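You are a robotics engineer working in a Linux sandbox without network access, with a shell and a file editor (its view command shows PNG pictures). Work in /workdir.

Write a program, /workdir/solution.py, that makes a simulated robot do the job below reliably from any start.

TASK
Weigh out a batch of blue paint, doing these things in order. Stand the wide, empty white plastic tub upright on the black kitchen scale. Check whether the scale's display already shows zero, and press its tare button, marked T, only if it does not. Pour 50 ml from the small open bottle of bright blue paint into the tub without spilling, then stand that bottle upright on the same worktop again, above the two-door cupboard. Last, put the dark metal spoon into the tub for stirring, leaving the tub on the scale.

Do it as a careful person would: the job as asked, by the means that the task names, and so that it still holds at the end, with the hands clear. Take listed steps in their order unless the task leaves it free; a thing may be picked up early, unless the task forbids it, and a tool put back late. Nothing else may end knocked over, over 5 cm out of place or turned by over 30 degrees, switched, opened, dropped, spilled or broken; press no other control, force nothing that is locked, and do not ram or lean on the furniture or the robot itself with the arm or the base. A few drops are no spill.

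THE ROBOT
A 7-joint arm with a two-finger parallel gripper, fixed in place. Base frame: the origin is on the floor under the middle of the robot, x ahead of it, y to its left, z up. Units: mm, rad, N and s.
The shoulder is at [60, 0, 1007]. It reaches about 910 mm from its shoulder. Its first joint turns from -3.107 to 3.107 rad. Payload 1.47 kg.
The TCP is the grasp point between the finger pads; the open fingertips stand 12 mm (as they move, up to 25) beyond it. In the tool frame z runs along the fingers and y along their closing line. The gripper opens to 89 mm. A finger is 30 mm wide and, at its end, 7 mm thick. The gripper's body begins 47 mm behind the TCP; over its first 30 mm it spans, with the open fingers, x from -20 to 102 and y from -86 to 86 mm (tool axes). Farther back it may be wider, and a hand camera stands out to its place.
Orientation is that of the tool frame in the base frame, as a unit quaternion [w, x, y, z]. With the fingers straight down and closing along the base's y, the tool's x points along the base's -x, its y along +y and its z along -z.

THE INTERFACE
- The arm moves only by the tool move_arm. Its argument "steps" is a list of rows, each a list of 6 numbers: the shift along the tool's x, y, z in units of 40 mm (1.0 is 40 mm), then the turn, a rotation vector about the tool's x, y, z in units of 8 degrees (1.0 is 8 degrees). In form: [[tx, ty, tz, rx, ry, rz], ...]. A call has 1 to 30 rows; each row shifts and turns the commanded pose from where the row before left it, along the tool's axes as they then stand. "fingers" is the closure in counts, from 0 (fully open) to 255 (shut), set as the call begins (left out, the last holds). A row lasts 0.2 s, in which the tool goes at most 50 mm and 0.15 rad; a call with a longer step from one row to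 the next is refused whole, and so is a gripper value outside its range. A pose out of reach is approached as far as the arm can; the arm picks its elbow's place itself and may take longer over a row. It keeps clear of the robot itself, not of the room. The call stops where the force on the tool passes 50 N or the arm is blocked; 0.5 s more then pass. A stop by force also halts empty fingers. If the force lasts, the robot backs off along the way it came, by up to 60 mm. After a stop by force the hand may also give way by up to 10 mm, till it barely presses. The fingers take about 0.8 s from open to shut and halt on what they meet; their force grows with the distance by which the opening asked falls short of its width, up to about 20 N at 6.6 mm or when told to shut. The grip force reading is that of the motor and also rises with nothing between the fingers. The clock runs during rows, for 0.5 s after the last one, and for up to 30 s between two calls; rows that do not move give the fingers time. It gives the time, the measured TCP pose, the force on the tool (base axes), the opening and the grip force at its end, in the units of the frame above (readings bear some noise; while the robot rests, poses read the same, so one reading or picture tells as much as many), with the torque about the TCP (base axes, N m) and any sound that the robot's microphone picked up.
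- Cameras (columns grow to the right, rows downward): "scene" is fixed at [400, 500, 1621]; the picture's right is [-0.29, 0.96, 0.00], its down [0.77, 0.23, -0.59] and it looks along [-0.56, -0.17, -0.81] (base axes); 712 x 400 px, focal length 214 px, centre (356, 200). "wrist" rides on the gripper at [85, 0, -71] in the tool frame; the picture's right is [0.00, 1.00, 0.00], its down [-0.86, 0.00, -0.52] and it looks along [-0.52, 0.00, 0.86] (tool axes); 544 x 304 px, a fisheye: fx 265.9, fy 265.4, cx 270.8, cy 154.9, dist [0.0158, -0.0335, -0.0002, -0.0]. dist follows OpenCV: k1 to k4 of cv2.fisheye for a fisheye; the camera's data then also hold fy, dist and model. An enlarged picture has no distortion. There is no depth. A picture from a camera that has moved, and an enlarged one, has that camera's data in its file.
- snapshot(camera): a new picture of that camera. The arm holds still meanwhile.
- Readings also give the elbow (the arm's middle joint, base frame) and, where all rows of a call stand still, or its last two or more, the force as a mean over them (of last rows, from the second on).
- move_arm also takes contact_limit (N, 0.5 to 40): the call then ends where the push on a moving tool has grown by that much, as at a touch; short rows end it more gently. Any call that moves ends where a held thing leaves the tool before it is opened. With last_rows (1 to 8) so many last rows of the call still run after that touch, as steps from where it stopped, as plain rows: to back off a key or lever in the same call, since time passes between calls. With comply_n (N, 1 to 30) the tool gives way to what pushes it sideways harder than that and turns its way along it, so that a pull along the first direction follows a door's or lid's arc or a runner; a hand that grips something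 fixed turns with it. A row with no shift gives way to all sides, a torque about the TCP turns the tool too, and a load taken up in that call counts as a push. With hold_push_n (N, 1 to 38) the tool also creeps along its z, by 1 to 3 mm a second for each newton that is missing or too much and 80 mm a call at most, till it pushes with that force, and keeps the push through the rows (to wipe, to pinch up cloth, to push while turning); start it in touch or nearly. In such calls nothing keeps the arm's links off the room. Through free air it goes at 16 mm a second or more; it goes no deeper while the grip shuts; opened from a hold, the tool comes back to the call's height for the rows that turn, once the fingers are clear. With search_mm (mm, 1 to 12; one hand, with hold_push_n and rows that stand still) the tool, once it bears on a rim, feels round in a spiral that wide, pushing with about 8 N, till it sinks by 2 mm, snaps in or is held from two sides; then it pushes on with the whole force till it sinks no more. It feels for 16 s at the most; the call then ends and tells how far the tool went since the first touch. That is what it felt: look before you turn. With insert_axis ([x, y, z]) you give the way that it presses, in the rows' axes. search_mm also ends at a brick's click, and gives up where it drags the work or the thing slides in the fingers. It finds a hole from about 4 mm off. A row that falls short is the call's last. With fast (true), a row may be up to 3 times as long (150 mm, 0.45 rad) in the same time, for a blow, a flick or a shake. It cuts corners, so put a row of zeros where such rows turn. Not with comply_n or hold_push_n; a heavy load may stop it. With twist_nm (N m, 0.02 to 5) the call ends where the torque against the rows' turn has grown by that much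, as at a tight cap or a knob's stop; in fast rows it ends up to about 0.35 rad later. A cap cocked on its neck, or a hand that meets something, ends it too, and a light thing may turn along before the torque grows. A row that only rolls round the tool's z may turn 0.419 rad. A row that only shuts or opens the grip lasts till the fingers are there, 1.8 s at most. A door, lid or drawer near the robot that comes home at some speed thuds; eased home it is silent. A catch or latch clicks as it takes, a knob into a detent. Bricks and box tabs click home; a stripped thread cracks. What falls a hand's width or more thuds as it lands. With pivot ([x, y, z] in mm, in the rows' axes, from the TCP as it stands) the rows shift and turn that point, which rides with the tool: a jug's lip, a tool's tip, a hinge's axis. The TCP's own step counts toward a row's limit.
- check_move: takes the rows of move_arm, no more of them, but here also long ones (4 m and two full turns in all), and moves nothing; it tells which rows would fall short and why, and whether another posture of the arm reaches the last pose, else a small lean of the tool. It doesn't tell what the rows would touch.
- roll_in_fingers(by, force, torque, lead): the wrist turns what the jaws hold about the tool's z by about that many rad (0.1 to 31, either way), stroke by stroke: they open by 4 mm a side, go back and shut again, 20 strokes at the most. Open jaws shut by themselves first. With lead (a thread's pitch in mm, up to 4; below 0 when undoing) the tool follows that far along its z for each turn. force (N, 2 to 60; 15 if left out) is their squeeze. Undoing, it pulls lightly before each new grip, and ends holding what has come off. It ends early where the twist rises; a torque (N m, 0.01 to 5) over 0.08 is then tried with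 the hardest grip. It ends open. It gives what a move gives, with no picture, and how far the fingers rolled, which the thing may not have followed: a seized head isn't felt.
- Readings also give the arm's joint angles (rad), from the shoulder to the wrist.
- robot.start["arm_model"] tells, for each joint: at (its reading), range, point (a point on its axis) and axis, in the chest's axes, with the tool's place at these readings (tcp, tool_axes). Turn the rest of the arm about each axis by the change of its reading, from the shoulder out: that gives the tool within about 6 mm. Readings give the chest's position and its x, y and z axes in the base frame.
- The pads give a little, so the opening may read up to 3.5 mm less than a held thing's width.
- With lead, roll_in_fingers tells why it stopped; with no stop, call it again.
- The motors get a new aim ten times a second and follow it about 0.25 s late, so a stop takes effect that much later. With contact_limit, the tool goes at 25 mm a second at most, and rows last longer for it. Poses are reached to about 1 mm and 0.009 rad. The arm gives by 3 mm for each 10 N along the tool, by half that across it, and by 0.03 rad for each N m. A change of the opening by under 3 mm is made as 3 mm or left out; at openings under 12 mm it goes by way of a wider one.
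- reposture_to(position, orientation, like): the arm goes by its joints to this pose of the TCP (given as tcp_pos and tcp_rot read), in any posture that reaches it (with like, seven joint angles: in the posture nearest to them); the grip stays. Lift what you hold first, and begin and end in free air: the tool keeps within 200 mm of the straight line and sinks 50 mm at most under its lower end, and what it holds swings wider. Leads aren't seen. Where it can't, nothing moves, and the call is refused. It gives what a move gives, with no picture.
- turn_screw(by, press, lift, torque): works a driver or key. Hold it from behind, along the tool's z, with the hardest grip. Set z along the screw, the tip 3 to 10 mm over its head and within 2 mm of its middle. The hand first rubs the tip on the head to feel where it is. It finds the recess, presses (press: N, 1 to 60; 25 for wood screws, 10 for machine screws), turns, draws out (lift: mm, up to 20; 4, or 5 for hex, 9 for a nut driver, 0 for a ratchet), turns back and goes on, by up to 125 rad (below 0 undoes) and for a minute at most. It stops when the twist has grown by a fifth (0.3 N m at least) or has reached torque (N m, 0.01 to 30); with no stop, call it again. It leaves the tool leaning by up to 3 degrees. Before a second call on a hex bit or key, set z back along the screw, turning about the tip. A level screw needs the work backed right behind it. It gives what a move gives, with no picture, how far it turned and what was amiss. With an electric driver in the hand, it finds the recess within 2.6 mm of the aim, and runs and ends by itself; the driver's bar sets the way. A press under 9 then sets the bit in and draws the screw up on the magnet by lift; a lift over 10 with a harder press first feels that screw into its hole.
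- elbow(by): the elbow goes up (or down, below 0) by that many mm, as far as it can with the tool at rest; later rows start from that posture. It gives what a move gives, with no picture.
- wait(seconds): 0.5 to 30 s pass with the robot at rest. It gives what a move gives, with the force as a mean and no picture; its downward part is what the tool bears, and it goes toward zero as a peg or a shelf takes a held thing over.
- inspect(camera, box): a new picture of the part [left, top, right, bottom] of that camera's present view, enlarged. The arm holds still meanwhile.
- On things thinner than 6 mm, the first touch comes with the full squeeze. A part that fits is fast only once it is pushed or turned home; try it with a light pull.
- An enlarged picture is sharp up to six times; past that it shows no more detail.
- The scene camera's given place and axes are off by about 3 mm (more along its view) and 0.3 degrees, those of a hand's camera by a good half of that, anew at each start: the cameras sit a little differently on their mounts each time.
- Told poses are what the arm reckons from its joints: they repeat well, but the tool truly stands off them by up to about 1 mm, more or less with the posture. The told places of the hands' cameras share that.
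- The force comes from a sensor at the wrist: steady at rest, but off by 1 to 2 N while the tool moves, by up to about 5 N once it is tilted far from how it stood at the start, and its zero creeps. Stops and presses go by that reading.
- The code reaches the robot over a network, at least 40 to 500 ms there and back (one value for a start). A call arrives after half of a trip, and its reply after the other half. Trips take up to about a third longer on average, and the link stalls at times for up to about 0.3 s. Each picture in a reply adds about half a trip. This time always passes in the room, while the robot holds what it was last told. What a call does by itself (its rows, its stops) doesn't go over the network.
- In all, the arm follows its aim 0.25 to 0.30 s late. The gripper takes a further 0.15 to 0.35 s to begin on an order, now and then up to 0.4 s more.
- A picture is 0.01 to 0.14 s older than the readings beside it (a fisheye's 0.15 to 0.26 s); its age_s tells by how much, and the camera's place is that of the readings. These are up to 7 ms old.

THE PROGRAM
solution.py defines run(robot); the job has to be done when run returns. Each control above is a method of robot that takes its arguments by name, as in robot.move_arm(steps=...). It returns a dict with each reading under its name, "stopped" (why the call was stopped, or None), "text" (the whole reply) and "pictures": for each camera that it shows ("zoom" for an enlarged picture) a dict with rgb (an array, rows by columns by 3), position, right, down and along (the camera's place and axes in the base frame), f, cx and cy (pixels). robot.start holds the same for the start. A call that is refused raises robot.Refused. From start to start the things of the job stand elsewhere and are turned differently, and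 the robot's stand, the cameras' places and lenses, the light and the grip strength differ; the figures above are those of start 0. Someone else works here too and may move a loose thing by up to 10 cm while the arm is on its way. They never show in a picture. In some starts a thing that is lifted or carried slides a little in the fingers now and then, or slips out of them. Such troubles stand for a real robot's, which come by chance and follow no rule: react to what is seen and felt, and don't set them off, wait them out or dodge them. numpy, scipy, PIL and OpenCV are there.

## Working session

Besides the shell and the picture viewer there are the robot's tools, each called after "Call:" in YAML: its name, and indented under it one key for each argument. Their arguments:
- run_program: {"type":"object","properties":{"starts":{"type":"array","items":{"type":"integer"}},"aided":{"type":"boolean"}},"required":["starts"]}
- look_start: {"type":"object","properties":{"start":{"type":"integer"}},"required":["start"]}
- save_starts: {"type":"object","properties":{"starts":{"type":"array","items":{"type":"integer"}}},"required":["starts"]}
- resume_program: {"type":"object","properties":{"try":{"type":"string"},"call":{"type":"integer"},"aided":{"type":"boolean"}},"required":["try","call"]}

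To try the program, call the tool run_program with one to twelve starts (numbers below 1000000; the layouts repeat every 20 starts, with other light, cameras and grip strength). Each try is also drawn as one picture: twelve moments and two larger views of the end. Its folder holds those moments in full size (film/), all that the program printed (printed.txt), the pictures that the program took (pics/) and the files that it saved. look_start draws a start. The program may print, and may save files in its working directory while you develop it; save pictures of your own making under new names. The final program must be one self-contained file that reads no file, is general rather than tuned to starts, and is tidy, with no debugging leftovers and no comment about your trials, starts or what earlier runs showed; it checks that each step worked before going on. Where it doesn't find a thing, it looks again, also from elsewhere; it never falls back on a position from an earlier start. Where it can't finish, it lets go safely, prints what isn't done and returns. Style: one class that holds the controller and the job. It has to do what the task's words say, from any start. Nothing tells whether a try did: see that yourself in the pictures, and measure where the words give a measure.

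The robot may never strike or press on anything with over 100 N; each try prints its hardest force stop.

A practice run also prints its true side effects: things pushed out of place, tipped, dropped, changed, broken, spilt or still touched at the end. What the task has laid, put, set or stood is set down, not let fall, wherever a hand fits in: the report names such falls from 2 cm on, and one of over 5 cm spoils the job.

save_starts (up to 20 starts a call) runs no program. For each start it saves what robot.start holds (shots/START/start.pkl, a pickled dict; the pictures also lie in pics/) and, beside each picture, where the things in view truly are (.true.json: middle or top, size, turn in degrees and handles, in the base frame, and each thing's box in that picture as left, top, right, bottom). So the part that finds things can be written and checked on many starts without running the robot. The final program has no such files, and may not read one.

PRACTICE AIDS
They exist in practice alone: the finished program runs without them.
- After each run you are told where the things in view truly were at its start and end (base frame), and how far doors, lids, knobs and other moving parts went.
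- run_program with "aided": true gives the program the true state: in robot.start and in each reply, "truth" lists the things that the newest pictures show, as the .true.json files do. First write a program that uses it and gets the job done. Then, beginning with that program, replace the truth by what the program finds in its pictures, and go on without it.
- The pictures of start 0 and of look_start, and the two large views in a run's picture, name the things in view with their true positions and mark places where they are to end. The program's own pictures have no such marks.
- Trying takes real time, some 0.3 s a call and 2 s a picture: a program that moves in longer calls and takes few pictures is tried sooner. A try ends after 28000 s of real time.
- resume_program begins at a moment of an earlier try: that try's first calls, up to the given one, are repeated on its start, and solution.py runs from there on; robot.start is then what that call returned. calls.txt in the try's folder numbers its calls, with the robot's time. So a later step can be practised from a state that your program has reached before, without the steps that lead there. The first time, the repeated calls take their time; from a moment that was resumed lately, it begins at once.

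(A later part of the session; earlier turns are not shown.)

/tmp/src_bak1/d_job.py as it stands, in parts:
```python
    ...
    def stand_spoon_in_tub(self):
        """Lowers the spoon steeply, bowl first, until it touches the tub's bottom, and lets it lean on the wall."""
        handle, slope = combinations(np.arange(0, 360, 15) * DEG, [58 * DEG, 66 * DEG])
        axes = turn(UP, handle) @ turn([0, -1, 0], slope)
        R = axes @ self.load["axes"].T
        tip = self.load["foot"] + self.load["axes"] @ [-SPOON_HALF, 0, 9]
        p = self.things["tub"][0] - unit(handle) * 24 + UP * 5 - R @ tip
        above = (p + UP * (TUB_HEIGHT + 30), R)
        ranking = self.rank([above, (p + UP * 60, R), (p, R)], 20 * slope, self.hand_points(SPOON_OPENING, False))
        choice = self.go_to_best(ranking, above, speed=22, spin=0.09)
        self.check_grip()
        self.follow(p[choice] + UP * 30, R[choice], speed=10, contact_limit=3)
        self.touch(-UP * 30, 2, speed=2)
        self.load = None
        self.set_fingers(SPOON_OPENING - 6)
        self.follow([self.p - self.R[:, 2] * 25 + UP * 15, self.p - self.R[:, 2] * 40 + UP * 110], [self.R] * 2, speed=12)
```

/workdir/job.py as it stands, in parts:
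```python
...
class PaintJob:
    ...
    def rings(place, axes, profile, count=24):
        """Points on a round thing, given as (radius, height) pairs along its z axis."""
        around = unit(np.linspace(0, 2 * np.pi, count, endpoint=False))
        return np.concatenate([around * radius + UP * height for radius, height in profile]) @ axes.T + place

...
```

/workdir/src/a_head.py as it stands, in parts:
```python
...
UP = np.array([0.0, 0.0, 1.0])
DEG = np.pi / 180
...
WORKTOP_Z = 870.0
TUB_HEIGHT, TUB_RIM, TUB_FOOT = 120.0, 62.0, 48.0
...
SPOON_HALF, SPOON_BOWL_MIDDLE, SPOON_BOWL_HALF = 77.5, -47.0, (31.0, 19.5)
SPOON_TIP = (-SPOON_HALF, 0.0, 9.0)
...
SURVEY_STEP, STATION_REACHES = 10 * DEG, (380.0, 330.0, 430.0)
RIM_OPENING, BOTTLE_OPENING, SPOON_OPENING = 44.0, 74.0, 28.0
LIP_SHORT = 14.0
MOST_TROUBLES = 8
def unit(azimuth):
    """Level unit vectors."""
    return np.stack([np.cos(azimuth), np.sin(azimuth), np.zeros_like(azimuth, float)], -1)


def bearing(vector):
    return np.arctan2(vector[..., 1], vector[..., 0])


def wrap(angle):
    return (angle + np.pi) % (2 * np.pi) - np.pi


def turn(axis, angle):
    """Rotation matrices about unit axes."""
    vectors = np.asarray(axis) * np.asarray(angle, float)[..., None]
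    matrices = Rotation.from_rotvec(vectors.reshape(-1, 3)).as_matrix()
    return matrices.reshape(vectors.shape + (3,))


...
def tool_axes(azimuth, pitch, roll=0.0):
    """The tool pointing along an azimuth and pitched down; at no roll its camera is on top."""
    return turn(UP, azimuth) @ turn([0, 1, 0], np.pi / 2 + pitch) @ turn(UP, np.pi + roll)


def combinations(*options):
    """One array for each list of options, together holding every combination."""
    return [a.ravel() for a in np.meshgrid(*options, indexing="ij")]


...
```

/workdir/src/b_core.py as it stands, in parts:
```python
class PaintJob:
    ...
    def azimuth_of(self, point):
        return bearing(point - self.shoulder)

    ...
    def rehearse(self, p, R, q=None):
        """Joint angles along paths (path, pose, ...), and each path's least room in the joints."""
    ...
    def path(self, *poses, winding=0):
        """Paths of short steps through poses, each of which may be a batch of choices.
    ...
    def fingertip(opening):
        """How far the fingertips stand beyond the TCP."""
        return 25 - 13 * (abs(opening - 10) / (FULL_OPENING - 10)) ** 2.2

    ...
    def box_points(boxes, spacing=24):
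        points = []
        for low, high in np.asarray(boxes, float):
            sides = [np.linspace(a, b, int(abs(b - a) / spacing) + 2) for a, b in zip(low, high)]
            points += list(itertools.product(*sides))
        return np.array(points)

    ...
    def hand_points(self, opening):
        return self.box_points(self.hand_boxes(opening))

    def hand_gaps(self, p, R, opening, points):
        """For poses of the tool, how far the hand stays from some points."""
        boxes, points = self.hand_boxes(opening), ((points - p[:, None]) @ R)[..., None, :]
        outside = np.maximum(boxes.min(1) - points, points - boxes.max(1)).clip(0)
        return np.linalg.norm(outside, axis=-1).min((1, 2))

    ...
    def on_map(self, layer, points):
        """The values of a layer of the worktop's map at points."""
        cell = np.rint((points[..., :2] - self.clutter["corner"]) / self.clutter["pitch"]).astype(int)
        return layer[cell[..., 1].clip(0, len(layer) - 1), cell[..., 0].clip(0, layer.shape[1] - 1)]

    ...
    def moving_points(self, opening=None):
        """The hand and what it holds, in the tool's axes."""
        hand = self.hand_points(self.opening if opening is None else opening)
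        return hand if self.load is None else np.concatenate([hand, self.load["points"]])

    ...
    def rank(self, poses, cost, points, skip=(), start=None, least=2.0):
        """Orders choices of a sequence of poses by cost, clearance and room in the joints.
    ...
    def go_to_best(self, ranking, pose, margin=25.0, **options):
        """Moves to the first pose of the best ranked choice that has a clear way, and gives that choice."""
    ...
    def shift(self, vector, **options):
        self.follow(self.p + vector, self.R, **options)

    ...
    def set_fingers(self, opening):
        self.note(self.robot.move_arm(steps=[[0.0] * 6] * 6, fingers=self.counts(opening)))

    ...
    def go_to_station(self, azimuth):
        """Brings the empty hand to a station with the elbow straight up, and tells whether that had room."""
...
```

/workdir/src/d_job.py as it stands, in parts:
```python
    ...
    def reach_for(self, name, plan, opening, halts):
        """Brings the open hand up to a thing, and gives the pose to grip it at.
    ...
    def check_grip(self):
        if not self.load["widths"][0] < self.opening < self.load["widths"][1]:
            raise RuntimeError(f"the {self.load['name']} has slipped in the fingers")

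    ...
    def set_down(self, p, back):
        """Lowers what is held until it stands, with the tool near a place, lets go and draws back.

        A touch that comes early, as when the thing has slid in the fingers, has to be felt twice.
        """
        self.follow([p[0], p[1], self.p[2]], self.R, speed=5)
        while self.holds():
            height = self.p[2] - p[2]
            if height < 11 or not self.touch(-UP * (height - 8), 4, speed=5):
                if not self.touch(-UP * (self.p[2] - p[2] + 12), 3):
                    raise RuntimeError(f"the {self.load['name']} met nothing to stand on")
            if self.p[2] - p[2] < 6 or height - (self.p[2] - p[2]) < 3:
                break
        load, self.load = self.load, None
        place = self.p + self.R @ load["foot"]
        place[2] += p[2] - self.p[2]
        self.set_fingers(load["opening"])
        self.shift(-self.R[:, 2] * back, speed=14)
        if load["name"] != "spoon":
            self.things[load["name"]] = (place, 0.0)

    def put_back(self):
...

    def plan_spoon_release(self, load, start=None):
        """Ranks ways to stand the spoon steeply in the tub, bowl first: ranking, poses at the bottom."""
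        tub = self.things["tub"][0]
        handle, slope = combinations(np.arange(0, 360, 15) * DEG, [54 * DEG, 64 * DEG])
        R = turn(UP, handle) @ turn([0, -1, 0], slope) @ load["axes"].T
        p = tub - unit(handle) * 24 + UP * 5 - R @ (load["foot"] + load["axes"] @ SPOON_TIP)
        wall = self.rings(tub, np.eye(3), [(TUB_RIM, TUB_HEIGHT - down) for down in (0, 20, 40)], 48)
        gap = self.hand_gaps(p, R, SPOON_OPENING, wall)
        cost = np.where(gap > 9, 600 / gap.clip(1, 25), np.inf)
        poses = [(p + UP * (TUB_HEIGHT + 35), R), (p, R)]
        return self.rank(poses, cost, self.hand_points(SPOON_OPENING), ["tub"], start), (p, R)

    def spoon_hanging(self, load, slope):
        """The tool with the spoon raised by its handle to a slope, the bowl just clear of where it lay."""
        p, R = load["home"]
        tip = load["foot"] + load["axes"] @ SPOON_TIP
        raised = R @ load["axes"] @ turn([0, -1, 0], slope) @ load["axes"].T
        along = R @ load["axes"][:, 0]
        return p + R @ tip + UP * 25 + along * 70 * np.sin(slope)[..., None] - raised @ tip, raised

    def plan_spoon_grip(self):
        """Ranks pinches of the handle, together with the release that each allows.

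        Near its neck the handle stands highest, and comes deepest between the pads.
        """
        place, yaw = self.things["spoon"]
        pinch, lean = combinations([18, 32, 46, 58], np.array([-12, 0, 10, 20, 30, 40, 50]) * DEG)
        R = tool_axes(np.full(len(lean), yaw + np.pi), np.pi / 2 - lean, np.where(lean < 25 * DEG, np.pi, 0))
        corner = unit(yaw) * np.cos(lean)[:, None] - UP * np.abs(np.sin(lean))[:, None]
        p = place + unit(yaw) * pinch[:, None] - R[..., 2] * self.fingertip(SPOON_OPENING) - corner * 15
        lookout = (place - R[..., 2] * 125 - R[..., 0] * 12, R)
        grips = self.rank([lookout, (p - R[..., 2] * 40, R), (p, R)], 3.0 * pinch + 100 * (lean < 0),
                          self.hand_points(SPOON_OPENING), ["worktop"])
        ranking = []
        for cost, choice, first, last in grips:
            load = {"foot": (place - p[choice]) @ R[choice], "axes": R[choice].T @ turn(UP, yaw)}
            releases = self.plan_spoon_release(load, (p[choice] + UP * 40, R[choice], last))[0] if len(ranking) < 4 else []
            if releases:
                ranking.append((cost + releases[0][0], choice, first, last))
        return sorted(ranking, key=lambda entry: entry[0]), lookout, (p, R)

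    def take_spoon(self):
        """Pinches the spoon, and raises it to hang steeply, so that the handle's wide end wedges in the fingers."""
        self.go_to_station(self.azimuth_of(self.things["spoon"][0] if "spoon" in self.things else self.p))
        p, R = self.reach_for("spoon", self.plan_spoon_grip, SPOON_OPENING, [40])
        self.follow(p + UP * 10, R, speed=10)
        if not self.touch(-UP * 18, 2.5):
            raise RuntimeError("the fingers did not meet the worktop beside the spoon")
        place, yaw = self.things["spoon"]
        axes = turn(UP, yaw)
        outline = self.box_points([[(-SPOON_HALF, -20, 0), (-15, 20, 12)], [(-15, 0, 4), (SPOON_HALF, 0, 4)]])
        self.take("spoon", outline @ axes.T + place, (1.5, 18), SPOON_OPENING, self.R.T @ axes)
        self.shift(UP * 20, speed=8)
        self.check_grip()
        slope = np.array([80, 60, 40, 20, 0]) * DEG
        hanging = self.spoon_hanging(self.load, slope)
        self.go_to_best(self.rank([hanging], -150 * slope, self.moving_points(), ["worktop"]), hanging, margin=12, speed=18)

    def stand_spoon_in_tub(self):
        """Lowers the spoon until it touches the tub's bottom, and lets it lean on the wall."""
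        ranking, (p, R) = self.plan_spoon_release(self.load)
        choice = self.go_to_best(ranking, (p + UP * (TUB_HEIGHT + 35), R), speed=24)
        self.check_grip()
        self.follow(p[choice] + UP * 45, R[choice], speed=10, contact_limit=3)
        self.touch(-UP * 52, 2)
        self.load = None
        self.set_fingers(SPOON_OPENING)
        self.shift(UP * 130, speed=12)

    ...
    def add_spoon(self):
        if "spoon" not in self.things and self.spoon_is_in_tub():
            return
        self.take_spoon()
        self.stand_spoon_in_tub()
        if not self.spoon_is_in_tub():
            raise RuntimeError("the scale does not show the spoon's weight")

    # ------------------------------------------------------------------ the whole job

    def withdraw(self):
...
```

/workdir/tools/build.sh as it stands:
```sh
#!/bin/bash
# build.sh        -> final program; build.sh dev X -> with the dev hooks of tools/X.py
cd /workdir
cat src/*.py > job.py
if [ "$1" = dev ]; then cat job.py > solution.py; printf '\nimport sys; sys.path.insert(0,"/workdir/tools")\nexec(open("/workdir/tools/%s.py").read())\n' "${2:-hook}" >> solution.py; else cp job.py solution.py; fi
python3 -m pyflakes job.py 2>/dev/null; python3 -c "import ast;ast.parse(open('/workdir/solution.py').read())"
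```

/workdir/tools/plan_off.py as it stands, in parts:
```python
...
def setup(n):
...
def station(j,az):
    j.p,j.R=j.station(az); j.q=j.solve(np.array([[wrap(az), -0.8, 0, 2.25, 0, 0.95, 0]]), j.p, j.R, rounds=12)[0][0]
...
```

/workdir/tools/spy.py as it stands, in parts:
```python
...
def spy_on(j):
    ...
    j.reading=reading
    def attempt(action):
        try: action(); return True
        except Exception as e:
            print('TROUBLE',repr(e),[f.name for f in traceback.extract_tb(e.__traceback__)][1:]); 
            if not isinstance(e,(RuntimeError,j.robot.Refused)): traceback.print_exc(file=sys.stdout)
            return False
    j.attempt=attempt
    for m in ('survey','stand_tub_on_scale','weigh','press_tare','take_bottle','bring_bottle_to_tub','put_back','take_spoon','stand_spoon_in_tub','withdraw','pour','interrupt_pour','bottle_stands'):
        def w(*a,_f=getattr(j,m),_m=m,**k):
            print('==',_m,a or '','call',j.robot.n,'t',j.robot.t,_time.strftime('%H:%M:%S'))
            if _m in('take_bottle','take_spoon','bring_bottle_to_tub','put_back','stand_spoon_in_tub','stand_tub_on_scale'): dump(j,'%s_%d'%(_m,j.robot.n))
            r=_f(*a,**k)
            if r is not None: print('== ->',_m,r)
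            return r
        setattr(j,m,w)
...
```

```bash
cd /workdir && python3 - <<'E'
s=open('src/d_job.py').read()
s=s.replace("[54 * DEG, 64 * DEG])\n        R = turn(UP, handle)","[58 * DEG, 66 * DEG])\n        R = turn(UP, handle)").replace("p = tub - unit(handle) * 24 + UP * 5","p = tub - unit(handle) * 26 + UP * 5")
a=s.index('    def plan_spoon_grip('); b=s.index('    def stand_spoon_in_tub(')
s=s[:a]+'''    def plan_spoon_grip(self):
        """Ranks pinches of the handle, those first that allow a release in the tub.

        Near its neck the handle stands highest, and comes deepest between the pads.
        """
        place, yaw = self.things["spoon"]
        pinch, lean = combinations([18, 32, 46], np.array([-40, -25, -12, 0, 12, 20, 30, 40, 50]) * DEG)
        R = tool_axes(np.full(len(lean), yaw + np.pi), np.pi / 2 - lean, np.where(lean < 25 * DEG, np.pi, 0))
        corner = (unit(yaw) * np.cos(lean)[:, None] - UP * np.sin(lean)[:, None]) * np.where(lean < 0, -15, 15)[:, None]
        p = place + unit(yaw) * pinch[:, None] - R[..., 2] * self.fingertip(SPOON_OPENING) - corner
        lookout = (place - R[..., 2] * 125 - R[..., 0] * 12, R)
        grips = self.rank([lookout, (p - R[..., 2] * 40, R), (p, R)], 3.0 * pinch + 200 * np.maximum(-lean, 0),
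                          self.hand_points(SPOON_OPENING), ["worktop"])
        ranking = []
        for cost, choice, first, last in grips:
            load = {"foot": (place - p[choice]) @ R[choice], "axes": R[choice].T @ turn(UP, yaw)}
            releases = self.plan_spoon_release(load, (p[choice] + UP * 40, R[choice], last))[0]
            ranking.append((cost + (releases[0][0] if releases else 1000), choice, first, last))
        return sorted(ranking, key=lambda entry: entry[0]), lookout, (p, R)

    def take_spoon(self):
        self.go_to_station(self.azimuth_of(self.things["spoon"][0] if "spoon" in self.things else self.p))
        p, R = self.reach_for("spoon", self.plan_spoon_grip, SPOON_OPENING, [40])
        self.follow(p + UP * 10, R, speed=10)
        if not self.touch(-UP * 18, 2.5):
            raise RuntimeError("the fingers did not meet the worktop beside the spoon")
        place, yaw = self.things["spoon"]
        axes = turn(UP, yaw)
        outline = self.box_points([[(-SPOON_HALF, -20, 0), (-15, 20, 12)], [(-15, 0, 4), (SPOON_HALF, 0, 4)]])
        self.take("spoon", outline @ axes.T + place, (1.5, 18), SPOON_OPENING, self.R.T @ axes)
        self.shift(UP * 20, speed=8)
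        self.check_grip()

    def lay_spoon_nearer(self):
        """Lays the spoon on a free spot, turned so that a better pinch can be had."""
        azimuth, reach, yaw = combinations(self.azimuth_of(self.p) + np.arange(-40, 41, 8) * DEG, [420, 470, 520],
                                           np.array([-120, -75, 75, 120]) * DEG)
        place = self.shoulder + unit(azimuth) * reach[:, None] + UP * (WORKTOP_Z - self.shoulder[2])
        R = turn(UP, azimuth + yaw) @ self.load["axes"].T
        p = place - R @ self.load["foot"]
        cost = np.where(self.on_map(self.clutter["inset"], place) > 95, 0.2 * np.linalg.norm(p - self.p, axis=1), np.inf)
        above = (p + UP * 25, R)
        ranking = self.rank([above, (p, R)], cost, self.moving_points(), ["worktop"], least=25)
        self.set_down(p[self.go_to_best(ranking, above, speed=18)], back=70)

    def let_spoon_hang(self):
        """Raises the spoon by its handle, so that the handle's wide end wedges in the fingers."""
        slope = np.array([80, 60, 40, 20, 0]) * DEG
        axes, tip = self.load["axes"], self.load["foot"] + self.load["axes"] @ SPOON_TIP
        R = self.R @ axes @ turn([0, -1, 0], slope) @ axes.T
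        p = self.p + self.R @ tip + UP * 5 + self.R @ axes[:, 0] * 70 * np.sin(slope)[:, None] - R @ tip
        self.go_to_best(self.rank([(p, R)], -150 * slope, self.moving_points(), ["worktop"]), (p, R), margin=12, speed=18)

'''+s[b:]
a=s.index('    def spoon_hanging('); b=s.index('    def plan_spoon_grip(')
s=s[:a]+s[b:]
s=s.replace('''        self.take_spoon()
        self.stand_spoon_in_tub()
''','''        self.take_spoon()
        if not self.plan_spoon_release(self.load)[0]:
            self.lay_spoon_nearer()
            self.take_spoon()
        self.let_spoon_hang()
        self.stand_spoon_in_tub()
''')
s=s.replace('''        place[2] += p[2] - self.p[2]
        self.set_fingers(load["opening"])
        self.shift(-self.R[:, 2] * back, speed=14)
        if load["name"] != "spoon":
            self.things[load["name"]] = (place, 0.0)
''','''        place[2] += p[2] - self.p[2]
        self.set_fingers(load["opening"])
        self.shift(-self.R[:, 2] * back, speed=14)
        self.things[load["name"]] = (place, bearing(self.R @ load["axes"][:, 0]) if load["name"] == "spoon" else 0.0)
''')
open('src/d_job.py','w').write(s)
E
tools/build.sh; cat > /tmp/t11.py <<'E'
from plan_off import *
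pinch, lean = combinations([18, 32, 46], np.array([-40, -25, -12, 0, 12, 20, 30, 40, 50]))
def kin(j):
    def follow(P,A,**k):
        P=np.reshape(P,(-1,3)); A=np.reshape(A,(-1,3,3))
        if len(P)==1: P,A=(x[0] for x in j.path((j.p,j.R),(P[0],A[0])))
        q,room=j.rehearse(P[None],A[None]); j.top=max(j.top,P[:,2].max()-870)
        if room[0]<=0: print('   !room',P[-1].round())
        j.q=q[0,-1]; j.p,j.R=P[-1].copy(),A[-1]
    def touch(v,f,speed=2): 
        j.follow(j.p+v*(.55 if abs(v[2])<30 else .85),j.R); return True
    def fingers(o): j.opening=o if o else 8
    def set_down(p,back):
        j.follow(p,j.R); load,j.load=j.load,None; j.things['spoon']=(j.p+j.R@load['foot'],bearing(j.R@load['axes'][:,0])); j.opening=28; j.shift(-j.R[:,2]*back); j.log.append('LAID r%.0f'%np.linalg.norm((j.things['spoon'][0]-j.shoulder)[:2]))
    def take(name,points,*a,_f=j.take):
        y=j.things['spoon'][1]; _f(name,points,*a); j.log.append('lean %.0f u %.0f'%(np.arcsin(-j.R[:,2]@unit(y))/DEG,-(j.load['foot']-UP*24)@j.load['axes'][:,0]))
    def hang(_f=j.let_spoon_hang): _f(); j.log.append('hang %.0f'%(np.arcsin((j.R@j.load['axes'])[2,0])/DEG))
    j.follow=follow; j.touch=touch; j.set_fingers=fingers; j.feasible=lambda *a:True; j.stays_put=lambda n:True; j.set_down=set_down; j.take=take; j.let_spoon_hang=hang
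    j.go_to_station=lambda a: station(j,a); j.top=0; j.log=[]; j.spoon_is_in_tub=lambda:True
def test(j,tag):
    kin(j); j.opening=28; t=time.time(); place,yaw=j.things['spoon']
    try: j.add_spoon()
    except RuntimeError as e: j.log.append('FAIL '+str(e))
    print('%s r%.0f yaw%4.0f'%(tag,np.linalg.norm((place-j.shoulder)[:2]),wrap(yaw-j.azimuth_of(place))/DEG),*j.log,'top %.0f %.1fs'%(j.top,time.time()-t),sep=' | ')
if __name__=='__main__':
  for n in [n for n in range(20,40) if n!=28]:
    j=setup(n); j.things['tub']=(j.things['scale'][0],0.); test(j,n)
  for r in (330,700,760,820):
   for y in (0,45,90,135,180):
    j=setup(24); j.things['tub']=(j.things['scale'][0],0.); a=-15*DEG; j.things['spoon']=(j.shoulder+unit(np.float64(a))*r+UP*(870-j.shoulder[2]),a+y*DEG); test(j,'x')
E
./py /tmp/t11.py
```

```text
20 r495 yaw-116 | lean 50 u 9 | hang 40 | top 360 2.7s
21 r597 yaw -93 | lean 30 u 5 | hang 80 | top 360 1.8s
22 r424 yaw  17 | lean 20 u 18 | hang 60 | top 360 1.4s
23 r517 yaw 172 | lean 30 u 5 | hang 60 | top 360 1.4s
24 r493 yaw -60 | lean 20 u 18 | hang 80 | top 360 2.1s
25 r644 yaw  13 | lean 0 u 3 | LAID r520 | lean 50 u 9 | hang 40 | FAIL there is no clear way for the arm | top 360 3.1s
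26 r518 yaw -46 | lean 20 u 18 | hang 80 | top 360 1.5s
27 r393 yaw -38 | lean 20 u 18 | hang 60 | top 360 2.1s
29 r500 yaw-146 | lean 40 u 7 | hang 80 | top 360 2.6s
30 r382 yaw-108 | lean 40 u 7 | hang 80 | top 360 2.2s
31 r520 yaw-117 | lean 30 u 19 | hang 80 | top 360 2.1s
32 r530 yaw -67 | lean 30 u 5 | hang 80 | top 360 2.0s
33 r396 yaw  11 | lean 20 u 18 | hang 60 | top 360 1.5s
34 r639 yaw  43 | lean 0 u 3 | LAID r520 | lean 30 u 5 | hang 80 | top 360 3.0s
35 r442 yaw-151 | lean 30 u 5 | hang 80 | top 360 1.8s
36 r532 yaw  95 | lean 30 u 5 | hang 80 | top 360 1.8s
37 r565 yaw  34 | lean 20 u 18 | hang 80 | top 360 1.3s
38 r468 yaw 179 | lean 30 u 5 | hang 60 | top 360 1.9s
39 r539 yaw  27 | lean 20 u 18 | hang 80 | top 360 1.6s
x r330 yaw   0 | lean 40 u 7 | hang 60 | top 360 5.1s
x r330 yaw  45 | lean 40 u 7 | hang 80 | top 360 3.1s
x r330 yaw  90 | lean 40 u 7 | hang 80 | top 360 3.2s
x r330 yaw 135 | lean 12 u 31 | hang 40 | top 360 1.3s
x r330 yaw-180 | lean 0 u 3 | LAID r420 | lean 50 u 9 | hang 80 | top 360 4.4s
x r700 yaw   0 | lean -12 u 33 | LAID r520 | lean 30 u 5 | hang 80 | top 360 2.7s
x r700 yaw  45 | lean -12 u 33 | LAID r520 | lean 30 u 5 | hang 80 | top 360 2.9s
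x r700 yaw  90 | FAIL there is no clear way for the arm | top 0 0.1s
x r700 yaw 135 | lean 40 u 7 | hang 20 | top 360 2.8s
x r700 yaw-180 | lean 50 u 9 | hang 40 | top 360 5.5s
x r760 yaw   0 | lean -25 u 31 | LAID r520 | lean 30 u 5 | hang 80 | top 360 2.7s
x r760 yaw  45 | lean -25 u 31 | LAID r520 | lean 30 u 5 | hang 80 | top 360 2.8s
x r760 yaw  90 | FAIL there is no clear way for the arm | top 0 0.1s
x r760 yaw 135 | lean 40 u 7 | hang 20 | FAIL there is no clear way for the arm | top 360 4.3s
x r760 yaw-180 | lean 50 u 9 | hang 40 | FAIL there is no clear way for the arm | top 360 5.4s
x r820 yaw   0 | lean -40 u 29 | LAID r520 | lean 30 u 5 | hang 80 | top 360 2.4s
x r820 yaw  45 | FAIL there is no clear way for the arm | top 0 0.1s
x r820 yaw  90 | FAIL there is no clear way for the arm | top 0 0.1s
x r820 yaw 135 | lean 50 u 9 | hang 0 | top 360 3.1s
x r820 yaw-180 | lean 50 u 9 | hang 20 | top 360 4.7s
```

```bash
cd /workdir && python3 - <<'E'
s=open('src/d_job.py').read()
a=s.index('    def plan_spoon_release('); b=s.index('    def lay_spoon_nearer(')
s=s[:a]+'''    def plan_spoon_release(self, load, start=None):
        """Ranks ways to stand the spoon steeply in the tub, bowl first: ranking, poses at the bottom."""
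        tub = self.things["tub"][0]
        handle, slope = combinations(np.arange(0, 360, 15) * DEG, [58 * DEG, 66 * DEG])
        R = turn(UP, handle) @ turn([0, -1, 0], slope) @ load["axes"].T
        p = tub - unit(handle) * 26 + UP * 5 - R @ (load["foot"] + load["axes"] @ SPOON_TIP)
        wall = self.rings(tub, np.eye(3), [(TUB_RIM, TUB_HEIGHT - down) for down in (0, 20, 40)], 48)
        gap = self.hand_gaps(p, R, SPOON_RELEASE, wall)
        cost = np.where(gap > 10, 600 / gap.clip(1, 25), np.inf)
        poses = [(p + UP * (TUB_HEIGHT + 35), R), (p, R)]
        return self.rank(poses, cost, self.hand_points(SPOON_RELEASE), ["tub"], start), (p, R)

    def plan_spoon_grip(self):
        """Ranks pinches of the handle, those first that allow a release in the tub.

        Near its neck the handle stands highest, and comes deepest between the pads.
        A pinch askew, which turns the spoon as it shuts, reaches farther.
        """
        place, yaw = self.things["spoon"]
        pinch, lean, skew = combinations([18, 32, 46], np.array([-40, -25, -12, 0, 12, 20, 30, 40, 50]) * DEG,
                                         np.array([0, -40, 40]) * DEG)
        R = tool_axes(yaw + skew + np.pi, np.pi / 2 - lean, np.where(lean < 25 * DEG, np.pi, 0))
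        corner = R[..., 2] * self.fingertip(SPOON_OPENING) - R[..., 0] * np.copysign(15, R[:, 2:, 0] - 1e-6)
        p = place + unit(yaw) * pinch[:, None] - corner
        lookout = (place - R[..., 2] * 125 - R[..., 0] * 12, R)
        cost = np.where((skew != 0) & (np.abs(lean) < 22 * DEG), np.inf, 3 * pinch + 200 * (lean < 0) + 2000 * np.abs(skew))
        grips = self.rank([lookout, (p - R[..., 2] * 40, R), (p, R)], cost, self.hand_points(SPOON_OPENING), ["worktop"])
        ranking = []
        for cost, choice, first, last in grips[:20]:
            load = {"foot": (place - p[choice]) @ R[choice], "axes": R[choice].T @ turn(UP, yaw)}
            releases = not skew[choice] and self.plan_spoon_release(load, (p[choice] + UP * 40, R[choice], last))[0]
            ranking.append((cost + (releases[0][0] if releases else 1000), choice, first, last))
        return sorted(ranking, key=lambda entry: entry[0]), lookout, (p, R)

    def take_spoon(self):
        self.go_to_station(self.azimuth_of(self.things["spoon"][0] if "spoon" in self.things else self.p))
        p, R = self.reach_for("spoon", self.plan_spoon_grip, SPOON_OPENING, [40])
        self.follow(p + UP * 10, R, speed=10)
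        if not self.touch(-UP * 18, 2.5):
            raise RuntimeError("the fingers did not meet the worktop beside the spoon")
        place, yaw = self.things["spoon"]
        skew, pinch = wrap(2 * (bearing(R[:, 1]) - yaw) + np.pi) / 2, p + R[:, 2] * self.fingertip(0)
        place, axes = pinch + turn(UP, skew) @ (place - pinch), turn(UP, yaw + skew)
        self.things["spoon"] = (place, yaw + skew)
        outline = self.box_points([[(-SPOON_HALF, -20, 0), (-15, 20, 12)], [(-15, 0, 4), (SPOON_HALF, 0, 4)]])
        self.take("spoon", outline @ axes.T + place, (1.5, 18), SPOON_OPENING, self.R.T @ axes)
        self.shift(UP * 20, speed=8)
        self.check_grip()

'''+s[b:]
s=s.replace('''        self.go_to_best(self.rank([(p, R)], -150 * slope, self.moving_points(), ["worktop"]), (p, R), margin=12, speed=18)
''','''        ranking = [entry for entry in self.rank([(p, R)], -150 * slope, self.moving_points(), ["worktop"])
                   if self.plan_spoon_release(self.load, (p[entry[1]], R[entry[1]], entry[3]))[0]]
        self.go_to_best(ranking, (p, R), margin=12, speed=18)
''')
s=s.replace('''        self.set_fingers(SPOON_OPENING)
        self.shift(UP * 130''','''        self.set_fingers(SPOON_RELEASE)
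        self.shift(UP * 130''')
open('src/d_job.py','w').write(s)
s=open('src/a_head.py').read()
s=s.replace("RIM_OPENING, BOTTLE_OPENING, SPOON_OPENING = 44.0, 74.0, 28.0","RIM_OPENING, BOTTLE_OPENING, SPOON_OPENING, SPOON_RELEASE = 44.0, 74.0, 36.0, 24.0")
open('src/a_head.py','w').write(s)
E
tools/build.sh; sed -i "s/j.log.append('lean %.0f u %.0f'%(np.arcsin(-j.R\[:,2\]@unit(y))\/DEG,-(j.load\['foot'\]-UP\*24)@j.load\['axes'\]\[:,0\]))/j.log.append('lean %.0f skew %.0f u %.0f'%(np.arcsin(-j.load['axes'][2,0])\/DEG,wrap(bearing(j.R@j.load['axes'][:,0])-y)\/DEG,(UP*24-j.load['foot'])@j.load['axes'][:,0]+15*abs(j.load['axes'][0,0])))/; s/j.opening=28/j.opening=36/g" /tmp/t11.py; ./py /tmp/t11.py
```

```text
20 r495 yaw-116 | lean 50 skew 0 u 18 | hang 40 | top 360 2.4s
21 r597 yaw -93 | lean 30 skew 0 u 32 | hang 80 | top 360 2.0s
22 r424 yaw  17 | lean 20 skew 0 u 46 | hang 60 | top 360 2.3s
23 r517 yaw 172 | lean 30 skew 0 u 32 | hang 60 | top 360 1.8s
24 r493 yaw -60 | lean 20 skew 0 u 46 | hang 80 | top 360 3.0s
25 r644 yaw  13 | lean 0 skew 0 u 18 | LAID r520 | lean 50 skew 0 u 18 | hang 20 | top 360 3.3s
26 r518 yaw -46 | lean 20 skew 0 u 46 | hang 80 | top 360 2.4s
27 r393 yaw -38 | lean 20 skew 0 u 46 | hang 60 | top 360 2.7s
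29 r500 yaw-146 | lean 40 skew 0 u 18 | hang 80 | top 360 3.0s
30 r382 yaw-108 | lean 40 skew 0 u 18 | hang 80 | top 360 2.5s
31 r520 yaw-117 | lean 30 skew 0 u 32 | hang 80 | top 360 2.2s
32 r530 yaw -67 | lean 30 skew 0 u 32 | hang 80 | top 360 2.3s
33 r396 yaw  11 | lean 20 skew 0 u 46 | hang 60 | top 360 1.9s
34 r639 yaw  43 | lean 0 skew 0 u 18 | LAID r520 | lean 40 skew 0 u 18 | hang -0 | top 360 2.4s
35 r442 yaw-151 | lean 30 skew 0 u 32 | hang 80 | top 360 2.0s
36 r532 yaw  95 | lean 30 skew 0 u 32 | hang 80 | top 360 2.1s
37 r565 yaw  34 | lean 12 skew 0 u 46 | hang 80 | top 360 1.8s
38 r468 yaw 179 | lean 30 skew 0 u 32 | hang 60 | top 360 1.9s
39 r539 yaw  27 | lean 20 skew 0 u 46 | hang 80 | top 360 2.6s
x r330 yaw   0 | lean 40 skew 0 u 18 | hang 60 | top 360 2.5s
x r330 yaw  45 | lean 40 skew 0 u 18 | hang 80 | top 360 3.7s
x r330 yaw  90 | lean 40 skew 0 u 18 | hang 80 | top 360 3.8s
x r330 yaw 135 | lean 12 skew 0 u 46 | hang 40 | top 360 1.6s
x r330 yaw-180 | lean 0 skew 0 u 18 | LAID r420 | lean 50 skew 0 u 18 | hang 80 | top 360 4.4s
x r700 yaw   0 | lean -40 skew 0 u 41 | LAID r520 | lean 30 skew 0 u 32 | hang 80 | top 360 2.6s
x r700 yaw  45 | lean -40 skew 0 u 41 | LAID r520 | lean 30 skew 0 u 32 | hang 80 | top 360 2.4s
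x r700 yaw  90 | lean 30 skew 0 u 21 | LAID r520 | lean 30 skew 0 u 32 | hang 80 | top 360 2.3s
x r700 yaw 135 | lean 40 skew 0 u 18 | hang 20 | top 360 2.5s
x r700 yaw-180 | lean 50 skew 0 u 18 | hang 40 | top 360 4.1s
x r760 yaw   0 | lean -40 skew 0 u 41 | LAID r520 | lean 30 skew 0 u 32 | hang 80 | top 360 2.5s
x r760 yaw  45 | lean -40 skew 0 u 41 | LAID r520 | lean 30 skew 0 u 32 | hang 80 | top 360 2.3s
x r760 yaw  90 | lean 40 skew 0 u 21 | hang -0 | top 360 1.0s
x r760 yaw 135 | lean 40 skew 0 u 18 | hang 20 | FAIL there is no clear way for the arm | top 360 3.4s
x r760 yaw-180 | lean 50 skew 0 u 18 | hang 40 | FAIL there is no clear way for the arm | top 360 4.8s
x r820 yaw   0 | lean -40 skew 0 u 41 | LAID r520 | lean 30 skew 0 u 32 | hang 80 | top 360 2.5s
x r820 yaw  45 | lean -40 skew 0 u 38 | LAID r520 | lean 30 skew 0 u 32 | hang 80 | top 360 2.3s
x r820 yaw  90 | FAIL there is no clear way for the arm | top 0 0.1s
x r820 yaw 135 | lean 50 skew 0 u 18 | hang 0 | top 360 2.3s
x r820 yaw-180 | lean 50 skew 0 u 18 | hang 20 | top 360 3.6s
```

```bash
cd /workdir && python3 - <<'E'
s=open('src/d_job.py').read()
s=s.replace("combinations([18, 32, 46], np.array([-40, -25, -12, 0, 12, 20, 30, 40, 50]) * DEG,","combinations([18, 28, 38, 48], np.array([-40, -25, -12, 0, 12, 20, 28, 32, 40, 50]) * DEG,")
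s=s.replace("np.where(lean < 25 * DEG, np.pi, 0))\n        corner","np.where(lean < 30 * DEG, np.pi, 0))\n        corner")
s=s.replace("3 * pinch + 200 * (lean < 0) + 2000 * np.abs(skew))","3 * pinch + 200 * np.maximum(-lean, 0) + 2000 * np.abs(skew))")
s=s.replace('''        if not self.plan_spoon_release(self.load)[0]:
''','''        if np.linalg.norm((self.p - self.shoulder)[:2]) > EASY_REACH or not self.plan_spoon_release(self.load)[0]:
''')
s=s.replace("for cost, choice, first, last in grips[:20]:","for cost, choice, first, last in grips[:24]:")
open('src/d_job.py','w').write(s)
s=open('src/a_head.py').read()
s=s.replace("LIP_SHORT = 14.0","LIP_SHORT, EASY_REACH = 14.0, 650.0")
open('src/a_head.py','w').write(s)
E
tools/build.sh; ./py /tmp/t11.py | cut -c1-150
```

```text
20 r495 yaw-116 | lean 50 skew 0 u 18 | hang 40 | top 360 2.3s
21 r597 yaw -93 | lean 40 skew 0 u 18 | hang 80 | top 360 2.5s
22 r424 yaw  17 | lean 28 skew 0 u 28 | hang 60 | top 360 2.3s
23 r517 yaw 172 | lean 32 skew 0 u 18 | hang 60 | top 360 2.2s
24 r493 yaw -60 | lean 28 skew 0 u 28 | hang 80 | top 360 3.2s
25 r644 yaw  13 | lean 0 skew 0 u 18 | LAID r520 | lean 32 skew 0 u 18 | hang 80 | top 360 3.5s
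26 r518 yaw -46 | lean 28 skew 0 u 28 | hang 80 | top 360 2.5s
27 r393 yaw -38 | lean 28 skew 0 u 28 | hang 60 | top 360 3.5s
29 r500 yaw-146 | lean 40 skew 0 u 18 | hang 80 | top 360 3.5s
30 r382 yaw-108 | lean 40 skew 0 u 18 | hang 80 | top 360 2.6s
31 r520 yaw-117 | lean 28 skew 0 u 28 | hang 80 | top 360 2.7s
32 r530 yaw -67 | lean 32 skew 0 u 18 | hang 80 | top 360 3.0s
33 r396 yaw  11 | lean 28 skew 0 u 28 | hang 60 | top 360 2.2s
34 r639 yaw  43 | lean 0 skew 0 u 18 | LAID r520 | lean 32 skew 0 u 18 | hang 80 | top 360 3.0s
35 r442 yaw-151 | lean 28 skew 0 u 28 | hang 40 | top 360 2.4s
36 r532 yaw  95 | lean 32 skew 0 u 18 | hang 80 | top 360 2.5s
37 r565 yaw  34 | lean 20 skew 0 u 38 | hang 80 | top 360 2.4s
38 r468 yaw 179 | lean 28 skew 0 u 28 | hang -0 | top 360 2.4s
39 r539 yaw  27 | lean 20 skew 0 u 38 | hang 80 | top 360 2.7s
x r330 yaw   0 | lean 28 skew 0 u 28 | hang 40 | top 360 2.8s
x r330 yaw  45 | lean 40 skew 0 u 18 | hang 80 | top 360 4.2s
x r330 yaw  90 | lean 40 skew 0 u 18 | hang 80 | top 360 4.2s
x r330 yaw 135 | lean 12 skew 0 u 48 | hang 40 | top 360 1.6s
x r330 yaw-180 | lean 0 skew 0 u 18 | LAID r420 | lean 50 skew 0 u 18 | hang 80 | top 360 4.8s
x r700 yaw   0 | lean -12 skew 0 u 47 | LAID r520 | lean 32 skew 0 u 18 | hang 80 | top 360 3.5s
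x r700 yaw  45 | lean -12 skew 0 u 47 | LAID r520 | lean 32 skew 0 u 18 | hang 80 | top 360 3.5s
x r700 yaw  90 | lean 32 skew 0 u 21 | LAID r520 | lean 32 skew 0 u 18 | hang 80 | top 360 3.2s
x r700 yaw 135 | lean 40 skew 0 u 18 | LAID r520 | lean 50 skew 0 u 18 | hang 40 | top 360 5.5s
x r700 yaw-180 | lean 50 skew 0 u 18 | LAID r520 | lean 50 skew 0 u 18 | hang 40 | top 360 7.0s
x r760 yaw   0 | lean -25 skew 0 u 45 | LAID r520 | lean 32 skew 0 u 18 | hang 80 | top 360 3.5s
x r760 yaw  45 | lean -25 skew 0 u 45 | LAID r520 | lean 32 skew 0 u 18 | hang 80 | top 360 3.2s
x r760 yaw  90 | lean 32 skew 0 u 21 | LAID r520 | lean 32 skew 0 u 18 | hang 80 | top 360 3.1s
x r760 yaw 135 | lean 40 skew 0 u 18 | LAID r520 | lean 32 skew 0 u 18 | hang 80 | top 360 4.9s
x r760 yaw-180 | lean 50 skew 0 u 18 | LAID r520 | lean 50 skew 0 u 18 | hang 40 | top 360 6.8s
x r820 yaw   0 | lean -40 skew 0 u 41 | LAID r520 | lean 32 skew 0 u 18 | hang 80 | top 360 3.4s
x r820 yaw  45 | lean -40 skew 0 u 38 | LAID r520 | lean 32 skew 0 u 18 | hang 80 | top 360 3.2s
x r820 yaw  90 | FAIL there is no clear way for the arm | top 0 0.1s
x r820 yaw 135 | lean 50 skew 0 u 18 | LAID r520 | lean 50 skew 0 u 18 | hang 40 | top 360 4.5s
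x r820 yaw-180 | lean 50 skew 0 u 18 | LAID r520 | lean 50 skew 0 u 18 | hang 40 | top 360 6.8s
```

```bash
cd /workdir && sed -i "s/'stand_spoon_in_tub','withdraw'/'stand_spoon_in_tub','let_spoon_hang','lay_spoon_nearer','withdraw'/" tools/spy.py && tools/build.sh dev full
```

```text
(no output)
```

Call:
run_program:
  starts: [25,23,32,21,38,22]
  aided: true

```text
start 25: the program ran to its end; ended at 481 s after 287 calls; force stops 0; side effects: none; picture: runs/019_start25/film.png
truly, at the start (base frame, mm): rinse tub middle [442.0, 350.0, 930.0], turned -141.0 degrees; kitchen scale pan top [316.0, 515.0, 888.0], turned -45.0 degrees; kitchen scale tare button middle [282.0, 403.0, 889.0], slid to -0.0 (shut 0.0, open 2.0); cyan paint bottle middle [574.0, 264.0, 930.0], turned -32.0 degrees; paint cupboard worktop top [445.0, 415.0, 870.0], turned -45.0 degrees; old spoon middle [690.0, 132.0, 873.0], turned 25.0 degrees; white nozzle cap middle [600.0, 418.0, 1053.0], turned -45.0 degrees; kitchen scale middle [303.0, 503.0, 879.0], turned -45.0 degrees
truly, at the end (base frame, mm): rinse tub middle [317.0, 519.0, 948.0], turned -141.0 degrees; kitchen scale pan top [316.0, 515.0, 888.0], turned -45.0 degrees; kitchen scale tare button middle [282.0, 403.0, 889.0], slid to -0.0 (shut 0.0, open 2.0); cyan paint bottle middle [575.0, 265.0, 930.0], turned -32.0 degrees; paint cupboard worktop top [445.0, 415.0, 870.0], turned -45.0 degrees; old spoon middle [338.0, 514.0, 952.0], turned -14.0 degrees; kitchen scale middle [303.0, 503.0, 879.0], turned -45.0 degrees
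truly, parts that move: kitchen scale tare button slides from 0 (shut) to 2 (open) mm: -0 at the start, -0 to 1.6 on the way, -0 at the end

start 23: the program ran to its end; ended at 343 s after 242 calls; force stops 0; side effects: none; picture: runs/019_start23/film.png
truly, at the start (base frame, mm): rinse tub middle [362.0, 402.0, 930.0], turned 159.0 degrees; kitchen scale pan top [251.0, 581.0, 888.0], turned -45.0 degrees; kitchen scale tare button middle [216.0, 468.0, 889.0], slid to -0.0 (shut 0.0, open 2.0); cyan paint bottle middle [255.0, 240.0, 930.0], turned 57.0 degrees; paint cupboard worktop top [445.0, 415.0, 870.0], turned -45.0 degrees; old spoon middle [517.0, 242.0, 873.0], turned -160.0 degrees; mixing cup middle [-42.0, 707.0, 917.0], turned 45.0 degrees; kitchen scale middle [238.0, 568.0, 879.0], turned -45.0 degrees
truly, at the end (base frame, mm): rinse tub middle [251.0, 580.0, 948.0], turned 161.0 degrees; kitchen scale pan top [251.0, 581.0, 888.0], turned -45.0 degrees; kitchen scale tare button middle [216.0, 468.0, 889.0], slid to -0.0 (shut 0.0, open 2.0); cyan paint bottle middle [256.0, 241.0, 930.0], turned 63.0 degrees; paint cupboard worktop top [445.0, 415.0, 870.0], turned -45.0 degrees; old spoon middle [240.0, 600.0, 952.0], turned 120.0 degrees; kitchen scale middle [238.0, 568.0, 879.0], turned -45.0 degrees
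truly, parts that move: kitchen scale tare button slides from 0 (shut) to 2 (open) mm: -0 at the start, -0 to 1.6 on the way, -0 at the end

start 32: the program ran to its end; ended at 540 s after 463 calls; force stops 0; side effects: none; picture: runs/019_start32/film.png
truly, at the start (base frame, mm): rinse tub middle [412.0, -203.0, 930.0], turned -122.0 degrees; kitchen scale pan top [538.0, 17.0, 888.0], turned -90.0 degrees; kitchen scale tare button middle [434.0, -38.0, 889.0], slid to -0.0 (shut 0.0, open 2.0); cyan paint bottle middle [665.0, -178.0, 930.0], turned 17.0 degrees; paint cupboard worktop top [558.0, -21.0, 870.0], turned -90.0 degrees; old spoon middle [397.0, -409.0, 872.0], turned -118.0 degrees
truly, at the end (base frame, mm): rinse tub middle [539.0, 14.0, 948.0], turned -122.0 degrees; kitchen scale pan top [538.0, 17.0, 888.0], turned -90.0 degrees; kitchen scale tare button middle [434.0, -38.0, 889.0], slid to -0.0 (shut 0.0, open 2.0); cyan paint bottle middle [665.0, -178.0, 930.0], turned 17.0 degrees; paint cupboard worktop top [558.0, -21.0, 870.0], turned -90.0 degrees; old spoon middle [397.0, -409.0, 872.0], turned -118.0 degrees; white nozzle tip middle [670.0, -253.0, 1077.0], turned -90.0 degrees; white nozzle cap middle [670.0, -253.0, 1053.0], turned -90.0 degrees; kitchen scale middle [520.0, 17.0, 879.0], turned -90.0 degrees; white squeeze bottle middle [670.0, -253.0, 955.0], turned -90.0 degrees; cyan bottle cap middle [600.0, -300.0, 885.0], turned 0.0 degrees
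truly, parts that move: kitchen scale tare button slides from 0 (shut) to 2 (open) mm: -0 at the start, -0 to 1.7 on the way, -0 at the end

start 21: the program ran to its end; ended at 390 s after 242 calls; force stops 0; side effects: none; picture: runs/019_start21/film.png
truly, at the start (base frame, mm): rinse tub middle [202.0, 395.0, 930.0], turned 38.0 degrees; kitchen scale pan top [287.0, 615.0, 888.0], turned -45.0 degrees; kitchen scale tare button middle [252.0, 503.0, 889.0], slid to -0.0 (shut 0.0, open 2.0); cyan paint bottle middle [475.0, 102.0, 930.0], turned 103.0 degrees; paint cupboard worktop top [480.0, 450.0, 870.0], turned -45.0 degrees; old spoon middle [647.0, 108.0, 873.0], turned -83.0 degrees
truly, at the end (base frame, mm): rinse tub middle [292.0, 618.0, 948.0], turned 40.0 degrees; kitchen scale pan top [287.0, 615.0, 888.0], turned -45.0 degrees; kitchen scale tare button middle [252.0, 503.0, 889.0], slid to -0.0 (shut 0.0, open 2.0); cyan paint bottle middle [476.0, 103.0, 930.0], turned 103.0 degrees; paint cupboard worktop top [480.0, 450.0, 870.0], turned -45.0 degrees; old spoon middle [307.0, 633.0, 951.0], turned 45.0 degrees; kitchen scale middle [274.0, 602.0, 879.0], turned -45.0 degrees
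truly, parts that move: kitchen scale tare button slides from 0 (shut) to 2 (open) mm: -0 at the start, -0 to 2 on the way, -0 at the end

start 38: the program ran to its end; ended at 339 s after 237 calls; force stops 0; side effects: none; picture: runs/019_start38/film.png
truly, at the start (base frame, mm): rinse tub middle [443.0, 267.0, 930.0], turned 53.0 degrees; kitchen scale pan top [363.0, 469.0, 888.0], turned -45.0 degrees; kitchen scale tare button middle [328.0, 356.0, 889.0], slid to -0.0 (shut 0.0, open 2.0); cyan paint bottle middle [523.0, 417.0, 930.0], turned -103.0 degrees; paint cupboard worktop top [410.0, 450.0, 870.0], turned -45.0 degrees; old spoon middle [526.0, 47.0, 873.0], turned -175.0 degrees
truly, at the end (base frame, mm): rinse tub middle [363.0, 467.0, 948.0], turned 52.0 degrees; kitchen scale pan top [363.0, 469.0, 888.0], turned -45.0 degrees; kitchen scale tare button middle [328.0, 356.0, 889.0], slid to -0.0 (shut 0.0, open 2.0); cyan paint bottle middle [524.0, 417.0, 930.0], turned -104.0 degrees; paint cupboard worktop top [410.0, 450.0, 870.0], turned -45.0 degrees; old spoon middle [382.0, 459.0, 951.0], turned -15.0 degrees; kitchen scale middle [350.0, 456.0, 879.0], turned -45.0 degrees
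truly, parts that move: kitchen scale tare button slides from 0 (shut) to 2 (open) mm: -0 at the start, -0 to 1.7 on the way, -0 at the end; right paint cupboard door turns from 0 (shut) to 108 (open) degrees: 0 at the start, 0 to 0 on the way, 0 at the end

start 22: the program ran to its end; ended at 385 s after 236 calls; force stops 0; side effects: none; picture: runs/019_start22/film.png
truly, at the start (base frame, mm): rinse tub middle [194.0, 416.0, 930.0], turned 46.0 degrees; kitchen scale pan top [260.0, 643.0, 888.0], turned -45.0 degrees; kitchen scale tare button middle [225.0, 530.0, 889.0], slid to -0.0 (shut 0.0, open 2.0); cyan paint bottle middle [404.0, 566.0, 930.0], turned -94.0 degrees; paint cupboard worktop top [480.0, 450.0, 870.0], turned -45.0 degrees; old spoon middle [437.0, 194.0, 873.0], turned 44.0 degrees; white nozzle tip middle [544.0, 545.0, 1077.0], turned -45.0 degrees; white nozzle cap middle [544.0, 545.0, 1053.0], turned -45.0 degrees; white bottle cap middle [671.0, 503.0, 1015.0], turned -45.0 degrees; white squeeze bottle middle [544.0, 545.0, 955.0], turned -45.0 degrees; cyan bottle cap middle [707.0, 283.0, 885.0], turned 45.0 degrees; white paint bottle middle [671.0, 503.0, 945.0], turned -45.0 degrees
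truly, at the end (base frame, mm): rinse tub middle [257.0, 639.0, 948.0], turned 46.0 degrees; kitchen scale pan top [260.0, 643.0, 888.0], turned -45.0 degrees; kitchen scale tare button middle [225.0, 530.0, 889.0], slid to -0.0 (shut 0.0, open 2.0); cyan paint bottle middle [405.0, 565.0, 930.0], turned -95.0 degrees; paint cupboard worktop top [480.0, 450.0, 870.0], turned -45.0 degrees; old spoon middle [271.0, 651.0, 950.0], turned 46.0 degrees
truly, parts that move: kitchen scale tare button slides from 0 (shut) to 2 (open) mm: -0 at the start, -0 to 1.6 on the way, -0 at the end; left paint cupboard door turns from 0 (shut) to 108 (open) degrees: 0 at the start, 0 to 0 on the way, 0 at the end; right paint cupboard door turns from 0 (shut) to 108 (open) degrees: 0 at the start, 0 to 0 on the way, 0 at the end
```

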